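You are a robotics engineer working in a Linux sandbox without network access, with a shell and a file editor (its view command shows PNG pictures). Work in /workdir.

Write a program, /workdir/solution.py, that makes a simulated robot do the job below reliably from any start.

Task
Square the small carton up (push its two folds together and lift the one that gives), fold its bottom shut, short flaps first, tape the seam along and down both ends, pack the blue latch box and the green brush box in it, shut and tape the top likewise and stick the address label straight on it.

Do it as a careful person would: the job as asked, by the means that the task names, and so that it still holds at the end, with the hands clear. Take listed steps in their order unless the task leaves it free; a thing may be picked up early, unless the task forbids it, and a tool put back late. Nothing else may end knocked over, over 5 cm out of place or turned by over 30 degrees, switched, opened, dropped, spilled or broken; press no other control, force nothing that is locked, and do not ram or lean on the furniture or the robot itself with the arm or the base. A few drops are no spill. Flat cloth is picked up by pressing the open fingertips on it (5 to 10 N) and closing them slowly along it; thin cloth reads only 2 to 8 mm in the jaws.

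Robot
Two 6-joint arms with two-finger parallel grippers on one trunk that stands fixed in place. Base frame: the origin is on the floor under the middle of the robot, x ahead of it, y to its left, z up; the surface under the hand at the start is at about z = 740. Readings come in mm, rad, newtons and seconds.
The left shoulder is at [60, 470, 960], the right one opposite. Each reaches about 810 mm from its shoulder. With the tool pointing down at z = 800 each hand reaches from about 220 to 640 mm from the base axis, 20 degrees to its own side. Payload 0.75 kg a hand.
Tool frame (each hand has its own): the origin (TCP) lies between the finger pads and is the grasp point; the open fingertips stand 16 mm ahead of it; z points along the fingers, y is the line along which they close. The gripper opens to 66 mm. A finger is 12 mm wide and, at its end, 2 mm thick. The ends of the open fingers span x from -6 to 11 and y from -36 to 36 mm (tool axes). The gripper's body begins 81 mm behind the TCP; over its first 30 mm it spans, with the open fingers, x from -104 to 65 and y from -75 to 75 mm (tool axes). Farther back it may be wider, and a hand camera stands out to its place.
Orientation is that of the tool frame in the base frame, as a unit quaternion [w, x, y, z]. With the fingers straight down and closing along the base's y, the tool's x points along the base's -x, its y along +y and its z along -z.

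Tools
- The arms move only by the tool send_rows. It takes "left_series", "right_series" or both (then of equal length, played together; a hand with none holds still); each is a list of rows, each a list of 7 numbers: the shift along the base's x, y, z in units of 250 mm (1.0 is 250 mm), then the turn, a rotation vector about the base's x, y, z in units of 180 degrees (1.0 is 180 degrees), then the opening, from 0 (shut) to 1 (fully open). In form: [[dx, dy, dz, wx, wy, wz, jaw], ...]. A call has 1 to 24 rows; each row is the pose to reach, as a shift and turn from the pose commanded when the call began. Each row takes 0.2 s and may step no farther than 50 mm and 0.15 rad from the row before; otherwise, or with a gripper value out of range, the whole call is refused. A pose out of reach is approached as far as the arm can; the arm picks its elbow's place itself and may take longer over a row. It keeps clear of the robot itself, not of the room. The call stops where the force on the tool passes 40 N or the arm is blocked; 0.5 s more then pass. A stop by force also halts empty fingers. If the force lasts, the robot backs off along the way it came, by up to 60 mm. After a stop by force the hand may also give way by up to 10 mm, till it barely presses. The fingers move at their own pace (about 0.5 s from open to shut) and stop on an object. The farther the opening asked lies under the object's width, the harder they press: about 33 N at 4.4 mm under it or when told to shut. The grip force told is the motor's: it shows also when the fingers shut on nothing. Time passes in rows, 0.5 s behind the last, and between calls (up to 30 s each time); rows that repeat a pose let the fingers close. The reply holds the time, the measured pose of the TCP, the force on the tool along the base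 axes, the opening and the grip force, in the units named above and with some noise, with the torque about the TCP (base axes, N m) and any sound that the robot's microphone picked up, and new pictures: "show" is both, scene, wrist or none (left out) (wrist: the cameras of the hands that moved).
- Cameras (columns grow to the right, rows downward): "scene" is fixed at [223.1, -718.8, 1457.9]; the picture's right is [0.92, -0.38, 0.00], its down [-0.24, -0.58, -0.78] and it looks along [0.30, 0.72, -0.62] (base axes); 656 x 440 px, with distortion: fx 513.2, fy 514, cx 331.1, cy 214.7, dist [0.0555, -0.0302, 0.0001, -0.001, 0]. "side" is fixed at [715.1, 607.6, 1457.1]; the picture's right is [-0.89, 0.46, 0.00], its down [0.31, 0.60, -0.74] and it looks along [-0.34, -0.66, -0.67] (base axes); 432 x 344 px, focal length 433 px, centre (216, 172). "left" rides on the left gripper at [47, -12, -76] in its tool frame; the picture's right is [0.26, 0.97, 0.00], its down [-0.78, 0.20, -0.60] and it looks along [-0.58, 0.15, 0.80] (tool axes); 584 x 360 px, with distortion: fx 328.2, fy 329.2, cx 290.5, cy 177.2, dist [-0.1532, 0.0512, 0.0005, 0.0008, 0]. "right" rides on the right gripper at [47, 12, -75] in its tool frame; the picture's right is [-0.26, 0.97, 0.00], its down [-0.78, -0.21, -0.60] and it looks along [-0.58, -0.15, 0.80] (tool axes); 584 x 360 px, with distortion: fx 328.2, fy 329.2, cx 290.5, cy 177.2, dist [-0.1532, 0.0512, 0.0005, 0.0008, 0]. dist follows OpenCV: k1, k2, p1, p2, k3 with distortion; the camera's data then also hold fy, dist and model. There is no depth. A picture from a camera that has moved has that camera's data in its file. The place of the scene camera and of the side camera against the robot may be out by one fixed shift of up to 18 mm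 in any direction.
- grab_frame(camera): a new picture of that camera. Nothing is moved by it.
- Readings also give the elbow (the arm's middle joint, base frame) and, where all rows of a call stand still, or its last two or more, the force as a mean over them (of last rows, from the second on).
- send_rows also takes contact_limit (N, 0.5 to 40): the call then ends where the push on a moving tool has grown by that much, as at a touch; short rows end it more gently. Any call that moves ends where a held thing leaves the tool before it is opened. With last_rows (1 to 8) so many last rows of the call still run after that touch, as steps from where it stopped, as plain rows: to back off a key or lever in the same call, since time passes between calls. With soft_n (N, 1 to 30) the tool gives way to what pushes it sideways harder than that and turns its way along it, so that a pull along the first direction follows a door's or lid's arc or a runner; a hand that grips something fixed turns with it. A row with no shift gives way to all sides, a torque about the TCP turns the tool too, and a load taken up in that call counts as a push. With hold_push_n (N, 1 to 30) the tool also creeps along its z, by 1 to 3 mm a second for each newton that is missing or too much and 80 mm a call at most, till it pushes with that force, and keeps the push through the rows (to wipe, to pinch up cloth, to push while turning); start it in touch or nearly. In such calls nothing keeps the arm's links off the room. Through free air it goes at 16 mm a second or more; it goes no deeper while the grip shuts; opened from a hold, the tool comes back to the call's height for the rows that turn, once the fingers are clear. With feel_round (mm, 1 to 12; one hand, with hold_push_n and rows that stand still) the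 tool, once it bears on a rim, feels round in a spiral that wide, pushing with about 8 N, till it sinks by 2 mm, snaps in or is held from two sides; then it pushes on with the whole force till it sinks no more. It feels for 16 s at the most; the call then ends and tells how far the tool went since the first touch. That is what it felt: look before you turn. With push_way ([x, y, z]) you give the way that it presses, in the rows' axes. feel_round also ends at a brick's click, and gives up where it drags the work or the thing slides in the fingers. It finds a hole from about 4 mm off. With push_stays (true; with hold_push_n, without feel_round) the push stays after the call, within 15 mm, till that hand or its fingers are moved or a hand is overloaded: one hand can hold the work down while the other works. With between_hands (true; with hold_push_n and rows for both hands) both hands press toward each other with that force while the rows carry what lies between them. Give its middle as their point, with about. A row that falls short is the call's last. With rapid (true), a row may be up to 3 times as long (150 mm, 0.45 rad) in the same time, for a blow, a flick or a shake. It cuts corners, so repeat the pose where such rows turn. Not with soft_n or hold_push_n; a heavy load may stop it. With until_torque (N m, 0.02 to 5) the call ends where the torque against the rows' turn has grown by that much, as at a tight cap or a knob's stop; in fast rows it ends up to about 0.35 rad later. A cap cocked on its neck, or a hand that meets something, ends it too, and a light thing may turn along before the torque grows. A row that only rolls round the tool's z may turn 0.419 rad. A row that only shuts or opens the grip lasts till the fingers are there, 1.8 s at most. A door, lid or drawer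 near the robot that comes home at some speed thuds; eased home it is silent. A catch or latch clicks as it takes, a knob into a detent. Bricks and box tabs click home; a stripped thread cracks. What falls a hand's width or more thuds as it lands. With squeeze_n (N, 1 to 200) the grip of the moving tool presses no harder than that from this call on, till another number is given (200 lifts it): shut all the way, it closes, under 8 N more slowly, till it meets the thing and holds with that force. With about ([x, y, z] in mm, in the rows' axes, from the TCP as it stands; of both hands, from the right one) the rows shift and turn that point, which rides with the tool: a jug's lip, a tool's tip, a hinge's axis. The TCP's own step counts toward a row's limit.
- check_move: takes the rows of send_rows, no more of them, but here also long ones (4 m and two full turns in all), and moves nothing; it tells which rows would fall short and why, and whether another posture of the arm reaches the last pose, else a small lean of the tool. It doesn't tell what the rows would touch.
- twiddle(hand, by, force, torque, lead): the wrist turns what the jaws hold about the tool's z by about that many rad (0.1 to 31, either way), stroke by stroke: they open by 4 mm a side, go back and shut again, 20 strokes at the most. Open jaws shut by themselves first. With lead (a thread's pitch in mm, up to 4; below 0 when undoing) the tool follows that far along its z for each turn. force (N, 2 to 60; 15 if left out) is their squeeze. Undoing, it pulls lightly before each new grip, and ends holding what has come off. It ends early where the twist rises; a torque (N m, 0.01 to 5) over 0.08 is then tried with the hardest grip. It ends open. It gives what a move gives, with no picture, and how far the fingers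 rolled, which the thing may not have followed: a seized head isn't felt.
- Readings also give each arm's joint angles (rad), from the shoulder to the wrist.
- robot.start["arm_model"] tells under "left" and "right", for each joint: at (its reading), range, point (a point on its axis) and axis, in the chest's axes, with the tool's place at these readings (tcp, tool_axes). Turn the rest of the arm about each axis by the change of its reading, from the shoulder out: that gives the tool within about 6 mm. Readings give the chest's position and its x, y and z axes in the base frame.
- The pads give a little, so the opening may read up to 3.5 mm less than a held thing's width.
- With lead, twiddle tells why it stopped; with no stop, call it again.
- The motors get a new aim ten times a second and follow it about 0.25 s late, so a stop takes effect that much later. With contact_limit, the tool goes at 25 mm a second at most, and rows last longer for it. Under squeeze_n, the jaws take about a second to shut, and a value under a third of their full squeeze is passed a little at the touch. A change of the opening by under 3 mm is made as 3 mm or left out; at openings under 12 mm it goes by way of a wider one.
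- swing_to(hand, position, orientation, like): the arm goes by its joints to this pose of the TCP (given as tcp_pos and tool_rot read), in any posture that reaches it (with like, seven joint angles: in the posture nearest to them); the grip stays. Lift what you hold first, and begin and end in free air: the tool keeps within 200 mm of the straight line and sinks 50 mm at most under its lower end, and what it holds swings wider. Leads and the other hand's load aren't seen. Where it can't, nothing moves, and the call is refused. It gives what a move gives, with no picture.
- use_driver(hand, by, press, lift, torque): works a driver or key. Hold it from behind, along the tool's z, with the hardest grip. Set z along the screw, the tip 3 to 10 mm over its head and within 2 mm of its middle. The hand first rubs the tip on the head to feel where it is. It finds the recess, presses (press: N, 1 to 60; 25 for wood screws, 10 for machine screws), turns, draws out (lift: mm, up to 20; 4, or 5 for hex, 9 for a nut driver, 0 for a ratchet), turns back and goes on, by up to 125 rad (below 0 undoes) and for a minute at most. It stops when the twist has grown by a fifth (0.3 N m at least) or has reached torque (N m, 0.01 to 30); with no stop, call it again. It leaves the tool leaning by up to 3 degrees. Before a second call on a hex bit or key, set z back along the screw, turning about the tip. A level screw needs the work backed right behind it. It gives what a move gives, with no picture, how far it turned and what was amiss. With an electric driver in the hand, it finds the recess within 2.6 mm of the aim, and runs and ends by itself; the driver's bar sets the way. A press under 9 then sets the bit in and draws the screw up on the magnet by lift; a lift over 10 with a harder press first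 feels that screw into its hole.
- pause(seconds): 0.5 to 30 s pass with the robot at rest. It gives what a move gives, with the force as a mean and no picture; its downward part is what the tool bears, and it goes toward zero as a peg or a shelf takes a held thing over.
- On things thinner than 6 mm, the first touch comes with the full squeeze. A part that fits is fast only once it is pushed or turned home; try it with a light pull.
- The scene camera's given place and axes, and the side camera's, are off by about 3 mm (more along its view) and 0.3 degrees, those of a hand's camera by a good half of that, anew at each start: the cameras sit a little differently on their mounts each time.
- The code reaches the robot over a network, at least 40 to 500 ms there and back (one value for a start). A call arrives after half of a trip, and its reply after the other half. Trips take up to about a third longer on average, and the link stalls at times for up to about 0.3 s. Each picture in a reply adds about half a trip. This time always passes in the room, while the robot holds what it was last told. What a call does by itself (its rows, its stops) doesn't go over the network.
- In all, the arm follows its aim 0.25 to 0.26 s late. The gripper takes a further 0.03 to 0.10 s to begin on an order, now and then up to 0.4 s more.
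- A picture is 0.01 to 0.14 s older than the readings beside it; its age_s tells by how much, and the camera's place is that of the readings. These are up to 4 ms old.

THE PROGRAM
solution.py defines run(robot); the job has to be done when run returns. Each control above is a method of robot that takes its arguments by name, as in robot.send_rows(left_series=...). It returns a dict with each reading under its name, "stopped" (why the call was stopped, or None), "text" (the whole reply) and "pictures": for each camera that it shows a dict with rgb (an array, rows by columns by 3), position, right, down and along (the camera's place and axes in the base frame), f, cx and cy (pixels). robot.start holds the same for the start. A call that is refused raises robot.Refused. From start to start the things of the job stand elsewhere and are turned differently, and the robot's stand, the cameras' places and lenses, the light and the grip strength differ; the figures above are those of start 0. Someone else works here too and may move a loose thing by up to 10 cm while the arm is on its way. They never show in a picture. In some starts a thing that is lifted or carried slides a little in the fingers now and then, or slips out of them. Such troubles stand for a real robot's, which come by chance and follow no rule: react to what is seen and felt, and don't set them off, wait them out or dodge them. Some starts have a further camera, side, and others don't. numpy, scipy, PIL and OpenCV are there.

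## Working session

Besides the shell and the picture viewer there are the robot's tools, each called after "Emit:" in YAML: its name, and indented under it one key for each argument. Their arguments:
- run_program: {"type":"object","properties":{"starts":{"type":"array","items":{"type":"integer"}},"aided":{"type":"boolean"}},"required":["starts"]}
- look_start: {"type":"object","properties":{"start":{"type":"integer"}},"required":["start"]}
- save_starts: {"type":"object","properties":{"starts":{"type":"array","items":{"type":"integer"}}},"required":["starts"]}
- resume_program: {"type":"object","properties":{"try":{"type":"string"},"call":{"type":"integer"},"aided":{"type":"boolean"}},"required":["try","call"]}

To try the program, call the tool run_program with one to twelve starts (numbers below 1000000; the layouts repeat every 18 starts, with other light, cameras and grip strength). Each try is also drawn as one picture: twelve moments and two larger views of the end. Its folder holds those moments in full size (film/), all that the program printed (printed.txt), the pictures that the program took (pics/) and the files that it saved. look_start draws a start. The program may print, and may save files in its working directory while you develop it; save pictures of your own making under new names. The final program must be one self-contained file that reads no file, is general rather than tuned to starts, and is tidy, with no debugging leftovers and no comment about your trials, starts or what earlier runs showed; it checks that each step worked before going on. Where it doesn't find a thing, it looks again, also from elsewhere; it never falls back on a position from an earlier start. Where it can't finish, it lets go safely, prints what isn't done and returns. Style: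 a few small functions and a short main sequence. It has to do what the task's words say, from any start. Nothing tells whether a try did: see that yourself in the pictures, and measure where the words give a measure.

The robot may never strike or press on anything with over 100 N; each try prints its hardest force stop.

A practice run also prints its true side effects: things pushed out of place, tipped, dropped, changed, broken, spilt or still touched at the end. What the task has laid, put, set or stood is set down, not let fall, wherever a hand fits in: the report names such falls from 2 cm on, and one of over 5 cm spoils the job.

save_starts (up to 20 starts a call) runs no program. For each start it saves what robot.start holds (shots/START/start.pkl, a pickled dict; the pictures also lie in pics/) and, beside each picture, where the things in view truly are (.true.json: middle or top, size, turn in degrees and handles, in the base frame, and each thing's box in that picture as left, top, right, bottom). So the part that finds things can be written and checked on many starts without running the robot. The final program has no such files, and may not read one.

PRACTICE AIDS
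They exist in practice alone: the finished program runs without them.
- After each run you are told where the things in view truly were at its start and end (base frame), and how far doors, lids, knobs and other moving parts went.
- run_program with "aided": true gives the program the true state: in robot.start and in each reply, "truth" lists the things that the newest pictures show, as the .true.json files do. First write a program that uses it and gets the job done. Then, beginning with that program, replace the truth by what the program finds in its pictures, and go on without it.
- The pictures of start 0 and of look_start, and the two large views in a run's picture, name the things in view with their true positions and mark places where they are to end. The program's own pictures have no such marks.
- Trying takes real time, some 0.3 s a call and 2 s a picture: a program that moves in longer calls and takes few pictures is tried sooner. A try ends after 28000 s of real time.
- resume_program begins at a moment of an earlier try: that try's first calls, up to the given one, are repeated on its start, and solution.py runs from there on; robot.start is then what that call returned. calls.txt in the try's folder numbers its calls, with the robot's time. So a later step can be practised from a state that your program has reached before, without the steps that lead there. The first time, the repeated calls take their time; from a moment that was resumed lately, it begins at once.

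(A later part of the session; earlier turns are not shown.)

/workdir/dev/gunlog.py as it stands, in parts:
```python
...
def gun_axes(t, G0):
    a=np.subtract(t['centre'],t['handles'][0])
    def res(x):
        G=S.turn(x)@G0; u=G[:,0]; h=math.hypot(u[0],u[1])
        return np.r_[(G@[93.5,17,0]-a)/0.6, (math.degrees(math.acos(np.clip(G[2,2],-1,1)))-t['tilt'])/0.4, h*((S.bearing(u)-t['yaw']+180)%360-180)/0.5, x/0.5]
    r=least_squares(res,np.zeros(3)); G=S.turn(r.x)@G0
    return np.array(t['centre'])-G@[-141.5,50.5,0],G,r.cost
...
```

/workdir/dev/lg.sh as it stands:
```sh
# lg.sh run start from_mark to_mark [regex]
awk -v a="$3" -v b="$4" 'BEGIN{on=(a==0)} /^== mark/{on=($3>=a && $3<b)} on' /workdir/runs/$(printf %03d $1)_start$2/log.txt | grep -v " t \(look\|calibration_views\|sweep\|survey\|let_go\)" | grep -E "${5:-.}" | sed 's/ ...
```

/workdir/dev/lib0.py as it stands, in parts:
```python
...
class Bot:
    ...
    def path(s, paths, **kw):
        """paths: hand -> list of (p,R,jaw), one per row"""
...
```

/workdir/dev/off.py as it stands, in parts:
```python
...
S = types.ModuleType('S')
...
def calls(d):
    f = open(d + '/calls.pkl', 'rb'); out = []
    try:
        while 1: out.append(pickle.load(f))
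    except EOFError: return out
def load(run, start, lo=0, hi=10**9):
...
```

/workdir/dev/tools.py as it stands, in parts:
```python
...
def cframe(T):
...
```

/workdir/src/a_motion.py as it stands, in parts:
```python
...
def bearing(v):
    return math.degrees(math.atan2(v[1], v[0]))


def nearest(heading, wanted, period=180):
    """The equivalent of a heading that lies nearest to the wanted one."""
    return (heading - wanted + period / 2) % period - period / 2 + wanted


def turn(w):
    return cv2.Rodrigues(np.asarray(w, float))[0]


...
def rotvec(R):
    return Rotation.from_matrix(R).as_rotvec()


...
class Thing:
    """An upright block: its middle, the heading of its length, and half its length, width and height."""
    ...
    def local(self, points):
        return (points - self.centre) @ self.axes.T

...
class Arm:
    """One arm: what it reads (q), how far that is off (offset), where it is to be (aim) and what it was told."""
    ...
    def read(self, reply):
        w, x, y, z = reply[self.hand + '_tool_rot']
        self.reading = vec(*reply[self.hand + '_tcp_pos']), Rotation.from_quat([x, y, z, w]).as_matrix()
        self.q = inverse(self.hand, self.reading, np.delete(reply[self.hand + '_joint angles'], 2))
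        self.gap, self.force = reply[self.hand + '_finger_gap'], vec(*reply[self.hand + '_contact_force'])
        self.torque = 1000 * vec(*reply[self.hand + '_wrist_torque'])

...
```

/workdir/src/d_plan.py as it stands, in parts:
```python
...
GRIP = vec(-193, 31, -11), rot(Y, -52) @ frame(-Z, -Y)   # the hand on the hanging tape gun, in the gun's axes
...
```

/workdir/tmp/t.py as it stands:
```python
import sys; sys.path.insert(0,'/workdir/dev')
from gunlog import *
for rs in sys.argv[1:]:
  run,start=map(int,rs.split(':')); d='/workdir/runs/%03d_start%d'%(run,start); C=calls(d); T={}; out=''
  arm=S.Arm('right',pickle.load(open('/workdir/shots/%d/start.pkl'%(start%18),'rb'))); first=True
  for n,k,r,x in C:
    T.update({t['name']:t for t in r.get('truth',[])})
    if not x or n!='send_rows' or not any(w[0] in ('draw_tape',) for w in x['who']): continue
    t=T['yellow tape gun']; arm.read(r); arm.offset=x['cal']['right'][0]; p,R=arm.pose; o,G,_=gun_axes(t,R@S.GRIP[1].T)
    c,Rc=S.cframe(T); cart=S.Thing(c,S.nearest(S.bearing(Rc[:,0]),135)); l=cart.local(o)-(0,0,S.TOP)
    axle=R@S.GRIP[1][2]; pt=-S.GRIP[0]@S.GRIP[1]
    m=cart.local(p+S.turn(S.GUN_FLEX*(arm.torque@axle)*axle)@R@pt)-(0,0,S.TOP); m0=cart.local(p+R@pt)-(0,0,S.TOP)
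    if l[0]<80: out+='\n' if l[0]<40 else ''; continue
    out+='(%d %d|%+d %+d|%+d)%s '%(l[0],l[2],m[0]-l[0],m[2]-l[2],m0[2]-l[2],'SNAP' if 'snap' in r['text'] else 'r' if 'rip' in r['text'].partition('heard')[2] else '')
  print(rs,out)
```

```bash
cd /workdir; python3 tmp/t.py 53:19 53:27 53:28 53:30 53:32 53:33 2>&1 | cut -c1-330; echo 30; python3 dev/gunlog.py 53 30 262 290 | cut -c1-160 | sed 's/send  *//; s/axle //; s/in grip //'; echo 34; python3 dev/gunlog.py 53 34 205 235 | cut -c1-160| sed 's/send  *//; s/axle //; s/in grip //' | tail -9
```

```text
53:19 
(91 8|+9 -4|-7)r (101 10|+8 -4|-7) (107 10|+7 -2|-5) (125 -5|+7 +0|+2) (124 -10|+6 +0|+7) (124 -17|+6 +0|+8) (124 -20|+6 +0|+8) (125 -26|+4 +2|+20)r (126 -52|-5 +12|+21)r 
53:27 
(91 9|+9 -4|-4)r (100 9|+6 -1|-4) (106 9|+4 +0|-3) (125 -11|+7 -1|+2) (125 -13|+7 -1|+8)r (124 -13|+7 -1|+7) (124 -14|+5 +0|+7) (125 -18|+6 -1|+7) (125 -25|+4 +1|+18)r (125 -48|+0 +6|+17)r 
53:28 
(91 10|+12 -5|-7)r (100 9|+9 -2|-6) (108 10|+11 -4|-5) (127 -6|+8 +0|+2) (124 -7|+10 -2|+5)r (124 -14|+9 +0|+7) (124 -16|+8 +0|+6) (124 -20|+8 +1|+17) (125 -47|+1 +7|+17)r 
53:30 






















53:32 
(98 8|+7 -11|-11) (108 9|+4 -8|-8) (127 -8|-1 +0|+2)r (133 -4|+0 -2|+1) (139 -9|-1 +0|+1) (142 -13|-1 -1|+1) (129 -20|-2 -1|+1) (131 -16|+0 -2|+1) (133 -14|-1 -2|+1) (131 -20|+0 -2|+1) (125 -21|-5 +6|+12) (125 -63|-7 +7|+18)r 
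53:33 
(90 9|+10 -4|-4)r (98 10|+9 -2|-3) (104 10|+8 -2|-3)r (125 -6|+4 +3|+6) (125 -12|+4 +3|+12)r (124 -10|+3 +3|+11) (126 -22|+0 +6|+14)r (125 -22|+0 +7|+21) (126 -50|-3 +12|+22)r 
30
#262 roller(-128  11  -27) pitch 107.9 yaw  -3.6 tilt  -4.1 | rot[-5.  3.  8.] tcp[-205.   35.    6.] F[-12.   2.  -5.] g23.5 : rip
#263 roller(-127  12   -9) pitch  96.4 yaw  -3.1 tilt  -2.8 | rot[-4.  3.  8.] tcp[-205.   35.    6.] F[-8.  8. -1.] g23.3 : rip
#264 roller(-127   9   -4) pitch  90.8 yaw  -6.3 tilt  -3.0 | rot[-6.  3.  8.] tcp[-205.   34.    5.] F[-7.  4. -0.] g23.3 
#265 roller(-128   5  -24) pitch  88.3 yaw  -5.3 tilt  -1.1 | rot[-5.  3.  8.] tcp[-204.   34.    5.] F[-4. -2. -8.] g23.3 : rip
#266 roller(-129 -13  -29) pitch  83.5 yaw -14.5 tilt   2.9 | rot[-12.  -1.  11.] tcp[-205.   32.    4.] F[-8. -2. -8.] g25.7 
#273 roller(-119   6  -24) pitch  76.9 yaw  -5.3 tilt  -3.1 | rot[-3.  6.  8.] tcp[-209.   33.    1.] F[-10.   3.  -5.] g24.0 
#274 roller( -33 -19    4) pitch  42.6 yaw  -9.8 tilt   9.0 | rot[-11.  -0.   9.] tcp[-212.   31.   -4.] F[5. 5. 4.] g25.1 : rip
#275 roller(   1 -17   10) pitch  28.1 yaw  -7.1 tilt   8.0 | rot[-9.  0.  6.] tcp[-213.   31.   -5.] F[8. 7. 3.] g23.8 : snap
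#276 roller(   7 -17   10) pitch  28.7 yaw  -6.2 tilt   7.0 | rot[-7.  0.  6.] tcp[-214.   31.   -5.] F[4. 5. 1.] g23.3 
#277 roller(  17 -17    8) pitch  30.6 yaw  -6.4 tilt   6.0 | rot[-7.  1.  5.] tcp[-215.   31.   -5.] F[-9. -6. -4.] g23.1 
#278 roller(  20 -19   10) pitch  29.8 yaw  -5.0 tilt   6.0 | rot[-6. -0.  5.] tcp[-215.   30.   -5.] F[-8. -5. -3.] g23.1 
#279 roller(  25 -19    9) pitch  29.4 yaw  -5.7 tilt   7.0 | rot[-7. -0.  5.] tcp[-214.   31.   -5.] F[-7. -4. -3.] g23.1 
#280 roller(  30 -18    9) pitch  29.3 yaw  -5.8 tilt   6.0 | rot[-6.  0.  4.] tcp[-215.   31.   -6.] F[9. 9. 4.] g23.1 
#281 roller(  36 -18   10) pitch  28.1 yaw  -5.7 tilt   6.0 | rot[-6. -0.  5.] tcp[-214.   31.   -6.] F[12.  9.  5.] g23.1 
#282 roller(  46 -20    8) pitch  30.6 yaw  -5.3 tilt   5.0 | rot[-5.  0.  4.] tcp[-215.   31.   -6.] F[-9. -5. -4.] g23.1 
#283 roller(  41  -6    9) pitch  28.1 yaw  -5.9 tilt   0.0 | rot[-1.  4.  3.] tcp[-216.   31.   -7.] F[-2. -0. -2.] g22.0 
#284 roller(  39  -5    8) pitch  27.5 yaw  -5.9 tilt   0.0 | rot[-1.  3.  2.] tcp[-215.   31.   -7.] F[9. 6. 2.] g22.0 
#285 roller(  35  -2    9) pitch  25.7 yaw  -6.5 tilt  -0.0 | rot[-1.  4.  3.] tcp[-215.   32.   -7.] F[12.  8.  6.] g22.2 
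#286 roller(  32  -2   10) pitch  24.4 yaw  -6.1 tilt  -0.1 | rot[-1.  3.  4.] tcp[-216.   32.   -7.] F[11.  8.  6.] g22.4 
#287 roller(  32  -0   10) pitch  24.4 yaw  -6.7 tilt   0.0 | rot[-1.  4.  5.] tcp[-216.   32.   -6.] F[7. 5. 5.] g22.4 
#288 roller(  29   2   11) pitch  22.6 yaw  -7.0 tilt   0.0 | rot[-1.  4.  6.] tcp[-216.   32.   -6.] F[12. 11.  8.] g22.9 
#289 roller(  29   2   11) pitch  22.6 yaw  -7.0 tilt   0.0 | rot[-1.  3.  6.] tcp[-215.   32.   -6.] F[3. 4. 4.] g22.7 
#290 roller(  19   7   10) pitch  19.5 yaw  -6.8 tilt   0.0 | rot[-0.  4.  5.] tcp[-216.   32.   -6.] F[13. 11.  3.] g22.9 
34
#207 roller(-467 -145  -96) pitch  56.3 yaw -23.5 tilt  49.0 | rot[ 1. -1.  0.] tcp[-191.   37.   -6.] F[-2.  2. -4.] g21.8 
#208 grip         roller(-468 -145  -96) pitch  56.3 yaw -23.5 tilt  49.0 | rot[ 1. -1.  0.] tcp[-191.   37.   -6.] F[-4.  3. -2.] g21.8 
#209 roller(-396 -47  129) pitch  82.6 yaw   3.8 tilt  51.9 | rot[ 1. -1. -0.] tcp[-189.   34.   -4.] F[  7.  -6. -11.] g21.8 
#210 roller(-200  12  143) pitch 128.0 yaw  55.6 tilt  32.1 | rot[-2.  0. -1.] tcp[-190.   29.  -10.] F[  7.  -8. -12.] g21.8 
#211 roller(-173  -6  106) pitch 102.6 yaw  14.4 tilt   3.0 | rot[2. 1. 0.] tcp[-191.   32.  -13.] F[  6. -10. -15.] g21.8 
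#212 roller(-184   4  -31) pitch  94.3 yaw   0.3 tilt  -0.8 | rot[1. 1. 1.] tcp[-190.   32.  -11.] F[-1.  1. -5.] g21.8 
#227 grip         roller(-301 -33  -34) pitch -159.3 yaw   5.4 tilt   0.0 | rot[  3.   6. -90.] tcp[ 111. -124.  -40.] F[-1.  1.  0.] g12.0 
#228 roller(-301 -33  -34) pitch -159.3 yaw   5.4 tilt   0.0 | rot[  3.   6. -90.] tcp[ 124. -199.  -17.] F[-6.  6.  4.] g12.0 
#229 roller(-301 -33  -34) pitch -159.3 yaw   5.4 tilt   0.0 | rot[ -37.    3. -103.] tcp[184. -69. 216.] F[-2.  2.  2.] g66.0 
```

```bash
cd /workdir; cat > dev/gl.py <<'E'
# gl.py run start lo hi : true roller against the program's estimate
import sys; sys.path.insert(0,'/workdir/dev')
from gunlog import *
run,start,lo,hi=map(int,sys.argv[1:5]); d='/workdir/runs/%03d_start%d'%(run,start); C=calls(d); T={}
arm=S.Arm('right',pickle.load(open('/workdir/shots/%d/start.pkl'%(start%18),'rb')))
for n,k,r,x in C:
    T.update({t['name']:t for t in r.get('truth',[])})
    if not x or not lo<=x['n']<=hi or n!='send_rows' or 'right_series' not in k or 'yellow tape gun' not in T: continue
    t=T['yellow tape gun']; arm.read(r); arm.offset=x['cal']['right'][0]; p,R=arm.pose; G0=R@S.GRIP[1].T; o,G,_=gun_axes(t,G0)
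    if arm.gap>30: continue
    c,Rc=S.cframe(T); cart=S.Thing(c,S.nearest(S.bearing(Rc[:,0]),135)); l=cart.local(o)-(0,0,S.TOP); u=cart.axes@G[:,0]
    axle=R@S.GRIP[1][2]; m=cart.local(p+S.turn(S.GUN_FLEX*(arm.torque@axle)*axle)@R@(-S.GRIP[0]@S.GRIP[1]))-(0,0,S.TOP)
    who=[w for w in x['who'] if w[0] not in('play','move','g','f','roll','run','send','shift','travel','trim','grip')][-1]
    print('#%d %s (%d %d %d) p%d err%s rot%s tcp%s g%.0f %s'%(x['n'],who[0][:6]+str(who[1])[-2:],*l,math.degrees(math.atan2(-u[2],-u[0])),(m-l).round().astype(int),np.degrees(S.rotvec(G0.T@G)).round().astype(int),(G.T@(p-o)).round().astype(int),arm.gap,r['text'].partition('heard')[2].partition('\n')[0][2:20]))
E
python3 dev/gl.py 53 30 225 265; echo; grep -n "mark [67]\|FAILED" runs/053_start32/log.txt; python3 dev/gl.py 53 32 228 285 | tail -28
```

```text
#225 fold_l86 (-461 -218 -151) p0 err[579 308 189] rot[  5  -6 -85] tcp[-136  459  202] g0 
#226 fold_l87 (-460 -215 -151) p0 err[573 330 151] rot[  5  -5 -84] tcp[-123  469  161] g0 
#228 fold_l89 (-461 -217 -151) p0 err[575 291 265] rot[  6  -5 -85] tcp[-152  446  278] g0 
#241 take_g11 (-461 -215 -151) p0 err[  31  -46 -125] rot[  0 -42   1] tcp[-205   32   -3] g22 
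#242 take_g12 (-461 -215 -151) p0 err[  31  -46 -125] rot[  0 -42   1] tcp[-205   32   -3] g22 
#243 take_g18 (-450 -235 -156) p47 err[ 14 -26 -18] rot[ 1 -9  1] tcp[-207   30  -12] g22 
#244 take_g18 (-437 -250 -103) p56 err[  4 -11   7] rot[3 0 1] tcp[-206   29  -14] g22 
#245 take_g19 (-437 -250 -103) p56 err[  4 -11   8] rot[3 0 1] tcp[-206   29  -14] g22 
#246 tape36 (-303 -62 -45) p114 err[  5 -10  11] rot[2 1 1] tcp[-204   41  -11] g22 
#247 tape36 (-189 -23 -39) p117 err[  8 -24  12] rot[-1  3  1] tcp[-203   43    3] g22 
#248 tape36 (-187 15 -40) p93 err[  3 -26  11] rot[-3  3  2] tcp[-202   34    6] g22 
#254 start_64 (-149 19 -64) p109 err[ -4 -30   8] rot[0 3 1] tcp[-202   35    7] g22 
#255 start_66 (-127 16 -73) p107 err[ -1 -31  12] rot[0 4 7] tcp[-204   35    7] g23 
#257 start_69 (-126 17 -22) p107 err[  0 -30  11] rot[0 4 7] tcp[-203   36    6] g23 
#258 start_72 (-154 17 -21) p107 err[  2 -29  13] rot[-2  4  3] tcp[-204   35    7] g22 
#259 start_64 (-151 21 -68) p107 err[ -3 -34  10] rot[1 4 2] tcp[-204   35    7] g22 
#260 start_66 (-126 13 -71) p108 err[-10 -31   8] rot[-1  4  8] tcp[-205   35    7] g23 
#262 start_69 (-128 11 -26) p107 err[ -5 -26  11] rot[-5  3  8] tcp[-205   35    6] g24 rip
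#263 start_74 (-126 12 -8) p96 err[ 13 -27  18] rot[-4  3  8] tcp[-205   35    6] g23 rip
#264 start_74 (-127 9 -4) p90 err[ 11 -23  15] rot[-6  3  8] tcp[-205   34    5] g23 
#265 start_75 (-127 4 -23) p88 err[ 11 -26  14] rot[-5  3  8] tcp[-204   34    5] g23 rip

154:== mark 6 call 234 tape the bottom
180:FAILED tape the bottom : the tape does not stick
255:== mark 7 call 386 put the tape gun back
313:FAILED pack the blue box : the blue box does not lie in its place in the carton
330:FAILED pack the blue box : the blue box is not to be seen as it should be
347:FAILED pack the blue box : the blue box is not to be seen as it should be
#229 fold_l89 (-523 -108 -151) p0 err[634 190 266] rot[  4  -6 -72] tcp[-183  481  277] g0 
#244 take_g11 (-521 -105 -151) p0 err[  14  -33 -126] rot[ -1 -42   1] tcp[-187   35   -6] g22 
#245 take_g12 (-522 -106 -151) p0 err[  16  -32 -126] rot[ -1 -42   0] tcp[-186   36   -6] g22 
#246 take_g18 (-516 -128 -152) p59 err[  7 -10 -20] rot[-3 -7  0] tcp[-191   36  -10] g22 
#247 take_g18 (-515 -137 -83) p61 err[  6  -6 -12] rot[-2 -4  0] tcp[-192   36  -10] g22 
#248 take_g19 (-515 -139 -84) p61 err[  6  -5 -10] rot[ 0 -4  0] tcp[-192   36  -10] g22 
#249 tape36 (-315 0 -30) p125 err[-3 -2 -9] rot[ 2 -3  0] tcp[-190   32  -10] g22 
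#250 tape36 (-177 -22 -28) p123 err[-8  7 -7] rot[ 1 -3  0] tcp[-192   31  -13] g22 
#251 tape36 (-185 -18 -34) p94 err[ 1 16 -1] rot[ 0 -4  0] tcp[-193   32  -15] g22 
#259 start_64 (-152 -19 -56) p109 err[ 0 15 -2] rot[-1 -3  0] tcp[-192   33  -15] g22 
#260 start_65 (-153 -17 -55) p109 err[-1 16 -2] rot[ 0 -4  0] tcp[-193   33  -15] g22 
#261 start_65 (-152 -16 -53) p109 err[-2 15 -4] rot[ 0 -4  0] tcp[-192   32  -14] g22 
#262 start_65 (-151 -14 -52) p110 err[ 0 17 -2] rot[-1 -4  0] tcp[-193   33  -15] g22 
#263 start_66 (-125 -13 -59) p108 err[ 7 14  4] rot[ 0 -3  7] tcp[-194   33  -14] g23 
#265 start_69 (-125 -22 -12) p108 err[16 22  8] rot[-4 -5  7] tcp[-194   33  -15] g24 
#266 start_72 (-158 -21 -12) p107 err[ 7 19  4] rot[-4 -4  3] tcp[-195   33  -15] g22 
#267 start_64 (-158 -18 -61) p107 err[ 5 19  4] rot[-3 -4  2] tcp[-196   33  -15] g22 
#268 start_65 (-160 -15 -59) p107 err[ 7 17  5] rot[-2 -4  3] tcp[-196   32  -15] g22 
#269 start_66 (-126 -33 -59) p107 err[19 32 10] rot[-10  -7   9] tcp[-196   34  -16] g25 
#271 start_69 (-128 -34 -14) p107 err[25 33 13] rot[-10  -8  10] tcp[-196   34  -15] g25 
#272 start_72 (-170 -24 -20) p104 err[18 25 11] rot[-7 -5  6] tcp[-197   34  -16] g23 
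#273 start_64 (-168 -22 -65) p104 err[17 25 11] rot[-7 -5  6] tcp[-198   33  -16] g23 
#274 start_66 (-129 -48 -61) p106 err[33 47 17] rot[-15 -11  13] tcp[-200   34  -17] g27 
#276 start_69 (-129 -52 -13) p106 err[37 50 18] rot[-17 -13  13] tcp[-199   34  -16] g27 
#277 start_72 (-171 -45 -17) p104 err[20 45 11] rot[ -9 -10   5] tcp[-201   33  -18] g23 
#284 put_ba26 (-181 -31 20) p104 err[17 34 13] rot[-10  -7   5] tcp[-202   34  -18] g23 
#285 put_ba27 (-182 -19 23) p138 err[-23  29  -4] rot[-9 -7  5] tcp[-201   32  -16] g22 
```

```bash
cd /workdir; for s in 30 32 34 19 27 28 33; do echo "-- $s $(grep '^cal' runs/053_start$s/log.txt)"; W=135 bash dev/lg.sh 53 $s 6 7 "SEE tape|take_gun" | sed 's/ w[0-9][0-9] .*//' | head -5 | sed -n '1p;3p'; n=$(W=135 bash dev/lg.sh 53 $s 6 7 "start_tape|roll" | head -1 | sed 's/#\([0-9]*\).*/\1/'); [ -n "$n" ] && python3 dev/gl.py 53 $s $((n-25)) $((n+6)) | grep -E "take_g12|start_66" | head -2; done
```

```text
-- 30 cal [ 1.   0.4 -0.7  0.5 -0.2 -2.9] [ 0.2  0.2  0.4 -2.3  2.   2.9] 188 388
   SEE tape gun guess (552 -587 9) -> [ 551.7 -585.7    9.9]  True 0.97 308 (true [415.0 -555.0 769.0] 10.0 0)
#240 624s m take_gun:1410 R(359 -587 750) e(-3 1 -2) F(-2 0 -2) g66
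#242 take_g12 (-461 -215 -151) p0 err[  31  -46 -125] rot[  0 -42   1] tcp[-205   32   -3] g22 
#255 start_66 (-127 16 -73) p107 err[ -1 -31  12] rot[0 4 7] tcp[-204   35    7] g23 
-- 32 cal [-1.  -0.2  0.2  2.8 -0.5 -0.6] [-0.4 -0.3  0.6  1.8 -1.3  1.7] 248 320
   SEE tape gun guess (675 -536 22) -> [ 671.4 -539.    21.7]  True 0.98 210 (true [520.0 -548.0 769.0] 21.0 0)
#243 687s m take_gun:1410 R(488 -581 747) e(2 -1 -4) F(2 1 -2) g66
#245 take_g12 (-522 -106 -151) p0 err[  16  -32 -126] rot[ -1 -42   0] tcp[-186   36   -6] g22 
#263 start_66 (-125 -13 -59) p108 err[ 7 14  4] rot[ 0 -3  7] tcp[-194   33  -14] g23 
-- 34 cal [-0.6  0.2  0.1  1.5  0.8 -0.8] [-0.6  0.4  0.1  3.1 -1.1 -1.1] 232 368
   SEE tape gun guess (654 -524 11) -> [ 654.6 -520.8   11.6]  True 0.96 266 (true [506.0 -504.0 769.0] 11.0 0)
#203 518s m take_gun:1410 R(465 -527 749) e(1 1 -2) F(0 1 -2) g66
-- 19 cal [-1.8 -0.1  0.   2.8  2.3  0.3] [ 0.5  0.3 -0.1  0.1 -1.   3.6] 244 472
   SEE tape gun guess (601 -571 -6) -> [ 597.5 -569.1   -5.3]  True 0.98 392 (true [457.0 -512.0 769.0] -6.0 0)
#225 539s m take_gun:1410 R(414 -520 750) e(0 1 -2) F(1 0 0) g66
#227 take_g12 (-492 -152 -151) p0 err[  34  -13 -124] rot[  1 -42  -2] tcp[-186   37   -3] g22 
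#245 start_66 (-127 -2 -58) p108 err[3 4 3] rot[ 0 -1  6] tcp[-194   33  -13] g23 rip
-- 27 cal [-0.4 -0.1  0.4  0.2  0.7 -3. ] [ 1.3  0.5 -0.3 -1.7 -1.6 -1.4] 244 372
   SEE tape gun guess (638 -621 -10) -> [ 638.5 -610.6   -6.9]  True 0.98 203 (true [498.0 -549.0 769.0] -8.0 0)
   SEE tape gun guess (639 -611 -7) -> [ 637.4 -614.5   -8. ]  False 0.97 126 (true [498.0 -549.0 769.0] -8.0 0)
#243 take_g12 (-546 -160 -151) p0 err[  32  -15 -127] rot[  0 -42  -1] tcp[-185   38   -5] g22 
#260 start_66 (-124 -9 -61) p108 err[-2  6  3] rot[ 2 -1  6] tcp[-197   35  -15] g23 
-- 28 cal [ 0.9 -0.1 -0.2 -1.9  2.4  3.4] [ 1.   0.5 -0.2 -2.8  2.  -2.4] 152 596
   SEE tape gun guess (708 -732 -11) -> [ 711.9 -730.   -10.1]  True 0.88 210 (true [584.0 -654.0 769.0] -11.0 0)
#283 772s m take_gun:1410 R(534 -666 751) e(1 1 0) F(1 0 -1) g66
#285 take_g12 (-680 -177 -151) p0 err[  33  -23 -123] rot[  0 -42   0] tcp[-191   32   -2] g22 
#302 start_66 (-125 4 -61) p108 err[  2 -17   3] rot[1 1 5] tcp[-194   32    1] g22 
-- 33 cal [ 1.6  0.5 -0.7 -2.9 -2.3 -2.1] [-0.2  0.2  0.  -0.6 -0.1  0.8] 248 464
   SEE tape gun guess (608 -506 9) -> [ 607.  -502.3    9.9]  True 0.98 385 (true [459.0 -476.0 769.0] 10.0 0)
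#233 578s m take_gun:1410 R(417 -503 749) e(0 1 -2) F(3 0 0) g66
#235 take_g12 (-445 -105 -151) p0 err[  22  -32 -125] rot[  0 -42   0] tcp[-190   31   -4] g22 
#254 start_66 (-126 0 -63) p107 err[-6 -3  7] rot[ 0 -1  6] tcp[-201   39   -6] g23 
```

```bash
cd /workdir; python3 - <<'E'
import sys; sys.path.insert(0,'/workdir/dev')
from off import *
for start,lo,hi in ((25,146,159),(28,186,195),(19,0,0),(27,0,0),(30,0,0),(32,0,0),(33,0,0),(34,0,0)):
    C=calls('/workdir/runs/053_start%d'%start); print(start); j=0
    for n,k,r,x in C:
        if x and n=='send_rows' and (lo<=x['n']<=hi or not lo and any(w[0]=='stand_up' for w in x['who']) and r['right_finger_gap']<10 and (j:=j+1)<4):
            print(' ',x['n'],np.round(r['right_tcp_pos']).astype(int),np.degrees(np.delete(r['right_joint angles'],2)).round().astype(int),np.round(r['right_contact_force']).astype(int),len(k.get('right_series',[])),(r['stopped'] or '')[11:60])
E
cat dev/tops.py | head -30; cat dev/scene.py; cat dev/layouts.py | head -30
```

```text
25
  146 [ 194 -238  921] [107  23 148 -80  93  81] [-1  0 -1] 16 
  147 [ 194 -238  922] [107  23 148 -80  93  81] [ 0 -1 -1] 4 
  148 [ 194 -239  922] [107  23 148 -79  93  81] [1 0 0] 4 
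  149 [ 295 -230  900] [  81   29  146 -106   90   85] [ 1  1 -1] 11 
  150 [ 295 -230  900] [  81   29  146 -106   90   85] [0 0 1] 4 
  151 [ 369 -175 1021] [ 62  -2 115 -59  52  -1] [-4 -8 -4] 21 
  152 [ 351 -168 1034] [ 46  13  78   0  91 -31] [-1  6  1] 20 
  153 [ 310 -173 1038] [49  6 86  1 89  3] [-8 -3 -5] 20 row 13 (right hand): the arm was blocked; the com
  154 [ 317 -173 1037] [49  7 85  0 89 10] [-4  2 -1] 21 row 12 (right hand): the arm was blocked; the com
  155 [ 316 -184 1034] [48  6 88  0 88 22] [-5  9 -2] 23 
  156 [ 316 -204 1036] [47  3 91 -2 87 48] [6 4 3] 23 
  157 [ 301 -210 1034] [48  0 95 -1 86 70] [5 6 1] 23 
  158 [ 289 -214 1017] [ 49  -2 100  -1  82  87] [2 2 6] 23 
  159 [ 297 -206 1002] [ 49  -2 104  -2  75  87] [1 0 3] 22 row 11 (right hand): the force on the tool passed
28
  186 [ 317 -237  887] [ 77  32 129 -83  89  74] [ 0 -2  0] 11 
  187 [ 317 -237  886] [ 77  32 129 -83  89  74] [0 0 0] 4 
  188 [ 372 -153 1018] [ 55  11  87 -22  75 -16] [-16  -8 -17] 24 
  189 [ 353 -142 1024] [ 47  16  76   2  88 -17] [-6  5 -8] 24 row 12 (right hand): the arm was blocked; the com
  190 [ 358 -138 1027] [ 47  17  74   3  88 -15] [-4 -3 -4] 20 row 9 (right hand): the arm was blocked; the comm
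  191 [ 372 -158 1034] [44 15 76  3 88  2] [7 6 1] 23 
  192 [ 362 -160 1034] [45 13 78  3 87 22] [6 6 0] 22 
  193 [ 352 -162 1036] [45 11 80  2 87 41] [ 6  4 -1] 22 
  194 [ 342 -165 1034] [46 10 83  2 86 60] [6 5 0] 22 
  195 [ 330 -166 1034] [47  8 85  2 86 80] [ 3  4 -2] 22 
19
  139 [347 -92 898] [ 77  51  82 -79 103  41] [-1 -2  0] 4 
  140 [ 367 -171 1034] [44 14 76  0 91 -1] [8 7 2] 23 
  141 [ 316 -178  945] [ 49  10 100   0  71  89] [1 2 0] 22 
27
  144 [ 378 -189  899] [  69   34  123 -102   86   70] [0 1 0] 4 
  145 [ 381 -174 1028] [ 58   4 100 -40  65  -8] [-4 -5 -3] 19 
  146 [ 360 -171 1034] [44 14 77  2 91 -5] [7 5 2] 19 
30
  156 [ 310 -128  886] [ 81  35 122 -98  83  65] [-1 -2  0] 4 
  157 [ 378 -152 1033] [ 58   1 103 -38  54 -20] [-3 -6 -4] 20 
  158 [ 363 -153 1034] [ 45  14  77   3  87 -13] [8 7 1] 20 
32
  154 [310 -42 901] [  81   38  113 -114   80   62] [0 0 0] 4 
  155 [ 383 -167 1036] [ 56  -3 109 -41  47 -31] [-4 -6 -4] 22 
  156 [ 366 -172 1035] [ 46  14  77  -3  90 -28] [8 8 2] 22 
33
  147 [405 -99 895] [  69   41  105 -105   80   57] [0 3 0] 4 
  148 [ 377 -160 1031] [ 58   4  99 -37  62 -16] [-3 -6 -3] 19 
  149 [ 360 -162 1032] [45 14 77  1 89 -5] [6 6 0] 19 
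34
  120 [ 290 -160  904] [ 84  32 129 -97  89  73] [ 0 -1  1] 4 
  121 [ 382 -163 1040] [ 60   3 101 -45  62 -11] [-3 -7 -4] 20 
  122 [ 350 -173 1037] [47 11 80 -3 89 25] [6 6 2] 19 
import sys; sys.path.insert(0,'/workdir/dev')
from vis import *; from layouts import layout
ims=[]
for s in range(18):
    c=load('/workdir/shots/%d/pics/000_scene.png'%s); k=.3
    im=ortho(c,(950,560,740),(0,-1,0),(-1,0,0),1400,850,k); im=(255*(im/255.)**.6).astype(np.uint8)
    for x in (200,300,400): cv2.line(im,(0,int((950-x)*k)),(8,int((950-x)*k)),(0,0,255),1); cv2.circle(im,(int(560*k),int((950-x)*k)),2,(0,0,255),-1)
    for y in (200,300,400): cv2.circle(im,(int((560-y)*k),int((950-300)*k)),2,(0,0,255),-1)
    cv2.putText(im,str(s),(3,14),0,.5,(0,255,255),1); ims.append(im)
    T=layout(s); print(s,[round(t['foot_top_z'][0]) for t in T.values() if 'foot_top_z' in t][:4], c['position'].round())
ims+=[0*ims[0]]*2
cv2.imwrite('/workdir/tmp/a.png',np.vstack([np.hstack(ims[i:i+4]) for i in range(0,20,4)]))
import glob,pickle,numpy as np,cv2
from layouts import layout
EDGE={6:(244,368),8:(244,464),11:(240,468),15:(244,464),0:(188,468),1:(240,476),2:(188,220),3:(176,472),4:(296,320),5:(240,480),7:(176,316),9:(244,380),10:(240,268),13:(240,468),14:(246,316),17:(290,424)}
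def truths(n):
    L=layout(n%18)
    for d in glob.glob('/workdir/runs/04[45]_start%d'%(n%18)):
        f=open(d+'/calls.pkl','rb')
        try:
            while 1:
                for t in pickle.load(f)[2].get('truth',[]): L.setdefault(t['name'],t)
        except EOFError: pass
    return L
def scene(S,b,n):
    L=truths(n); b.front,b.edge=EDGE.get(n,(245,420)); g=lambda k:np.r_[L[k]['centre'][:2],L[k]['yaw']]; N=lambda *a:S.note(b,S.made(*a))
    N(S.LYING,g('small carton'),[2])
    for k,name in((S.BLUE,'blue latch box'),(S.GREEN,'green brush box'),(S.LABEL,'address label')): N(k,g(name)+(0,0,90))
    x=g('yellow tape gun') if 'yellow tape gun' in L else np.array([470,-510,10.]); N(S.GUN,np.r_[S.placed(S.vec(141.5,-50.5,0),*x)[:2],x[2]])
    N(S.LEAFLET,g('carton leaflet') if 'carton leaflet' in L else np.array([820 if n==4 else 760,-200,-90.]))
def draw(S,b,n,old,pts):
    im=np.full((380,600,3),255,np.uint8); px=lambda p:(int(250-p[1]*.5),int(430-p[0]*.5))
    cv2.rectangle(im,px((b.front,b.edge)),px((900,-900)),(240,225,210),-1)
    for p in pts: cv2.circle(im,px(p),1,(0,0,255) if p[2]<790 else (180,180,255),-1)
    for T,w in((old,1),(b.things,2)):
        for k,t in T.items(): cv2.polylines(im,[cv2.convexHull(np.array([px(p) for p in t.points()]))],True,{'blue box':(255,0,0),'green box':(0,160,0),'carton':(40,120,190)}.get(k,(60,60,60)),w)
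    cv2.putText(im,str(n),(5,20),0,.7,(0,0,0),2); return im
import json,glob,numpy as np,cv2,pickle
def layout(s):
    T={}
    for f in glob.glob('/workdir/shots/%d/pics/*.true.json'%s):
        for t in json.load(open(f))['things']: T[t['name']]=t
    return T
if __name__=='__main__':
    ims=[]
    for s in range(18):
        T=layout(s); im=np.full((330,460,3),255,np.uint8); k=0.36
        px=lambda x,y:(int(200-y*k),int(325-x*k))
        def rect(c,sz,yaw,col,off=(0,0)):
            a=np.radians(yaw); R=np.array([[np.cos(a),-np.sin(a)],[np.sin(a),np.cos(a)]])
            P=[np.array(c[:2])+R@(np.array([i*sz[0]/2,j*sz[1]/2])+off) for i,j in((1,1),(1,-1),(-1,-1),(-1,1))]
            cv2.polylines(im,[np.array([px(*p) for p in P])],True,col,2)
        for y in(470,-470): cv2.circle(im,px(60,y),5,(0,0,0),-1); cv2.circle(im,px(60,y),int(600*k),(200,200,200),1)
        cv2.line(im,px(170,600),px(170,-800),(120,120,120),1); cv2.line(im,px(0,0),px(900,0),(220,220,220),1)
        o='%2d'%s
        for n,col in(('small carton',(40,120,190)),('blue latch box',(255,0,0)),('green brush box',(0,160,0)),('label feeder',(0,0,0)),('yellow tape gun',(0,200,230)),('carton leaflet',(150,0,150))):
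            if n not in T: o+=' | %s -'%n[:5]; continue
            t=T[n]; o+=' | %s %d %d %d'%(n[:5],*t['centre'][:2],t['yaw'])
            if n=='small carton': rect(t['centre'],(370,254),t['yaw'],col,(75,0))
            else: rect(t['centre'],t['size'],t['yaw'],col)
        cv2.putText(im,str(s),(5,20),0,0.7,(0,0,0),2); ims.append(im); print(o)
    cv2.imwrite('/workdir/tmp/a.png',cv2.resize(np.vstack([np.hstack(ims[i:i+6]) for i in(0,6,12)]),None,fx=.72,fy=.72,interpolation=cv2.INTER_AREA))
```

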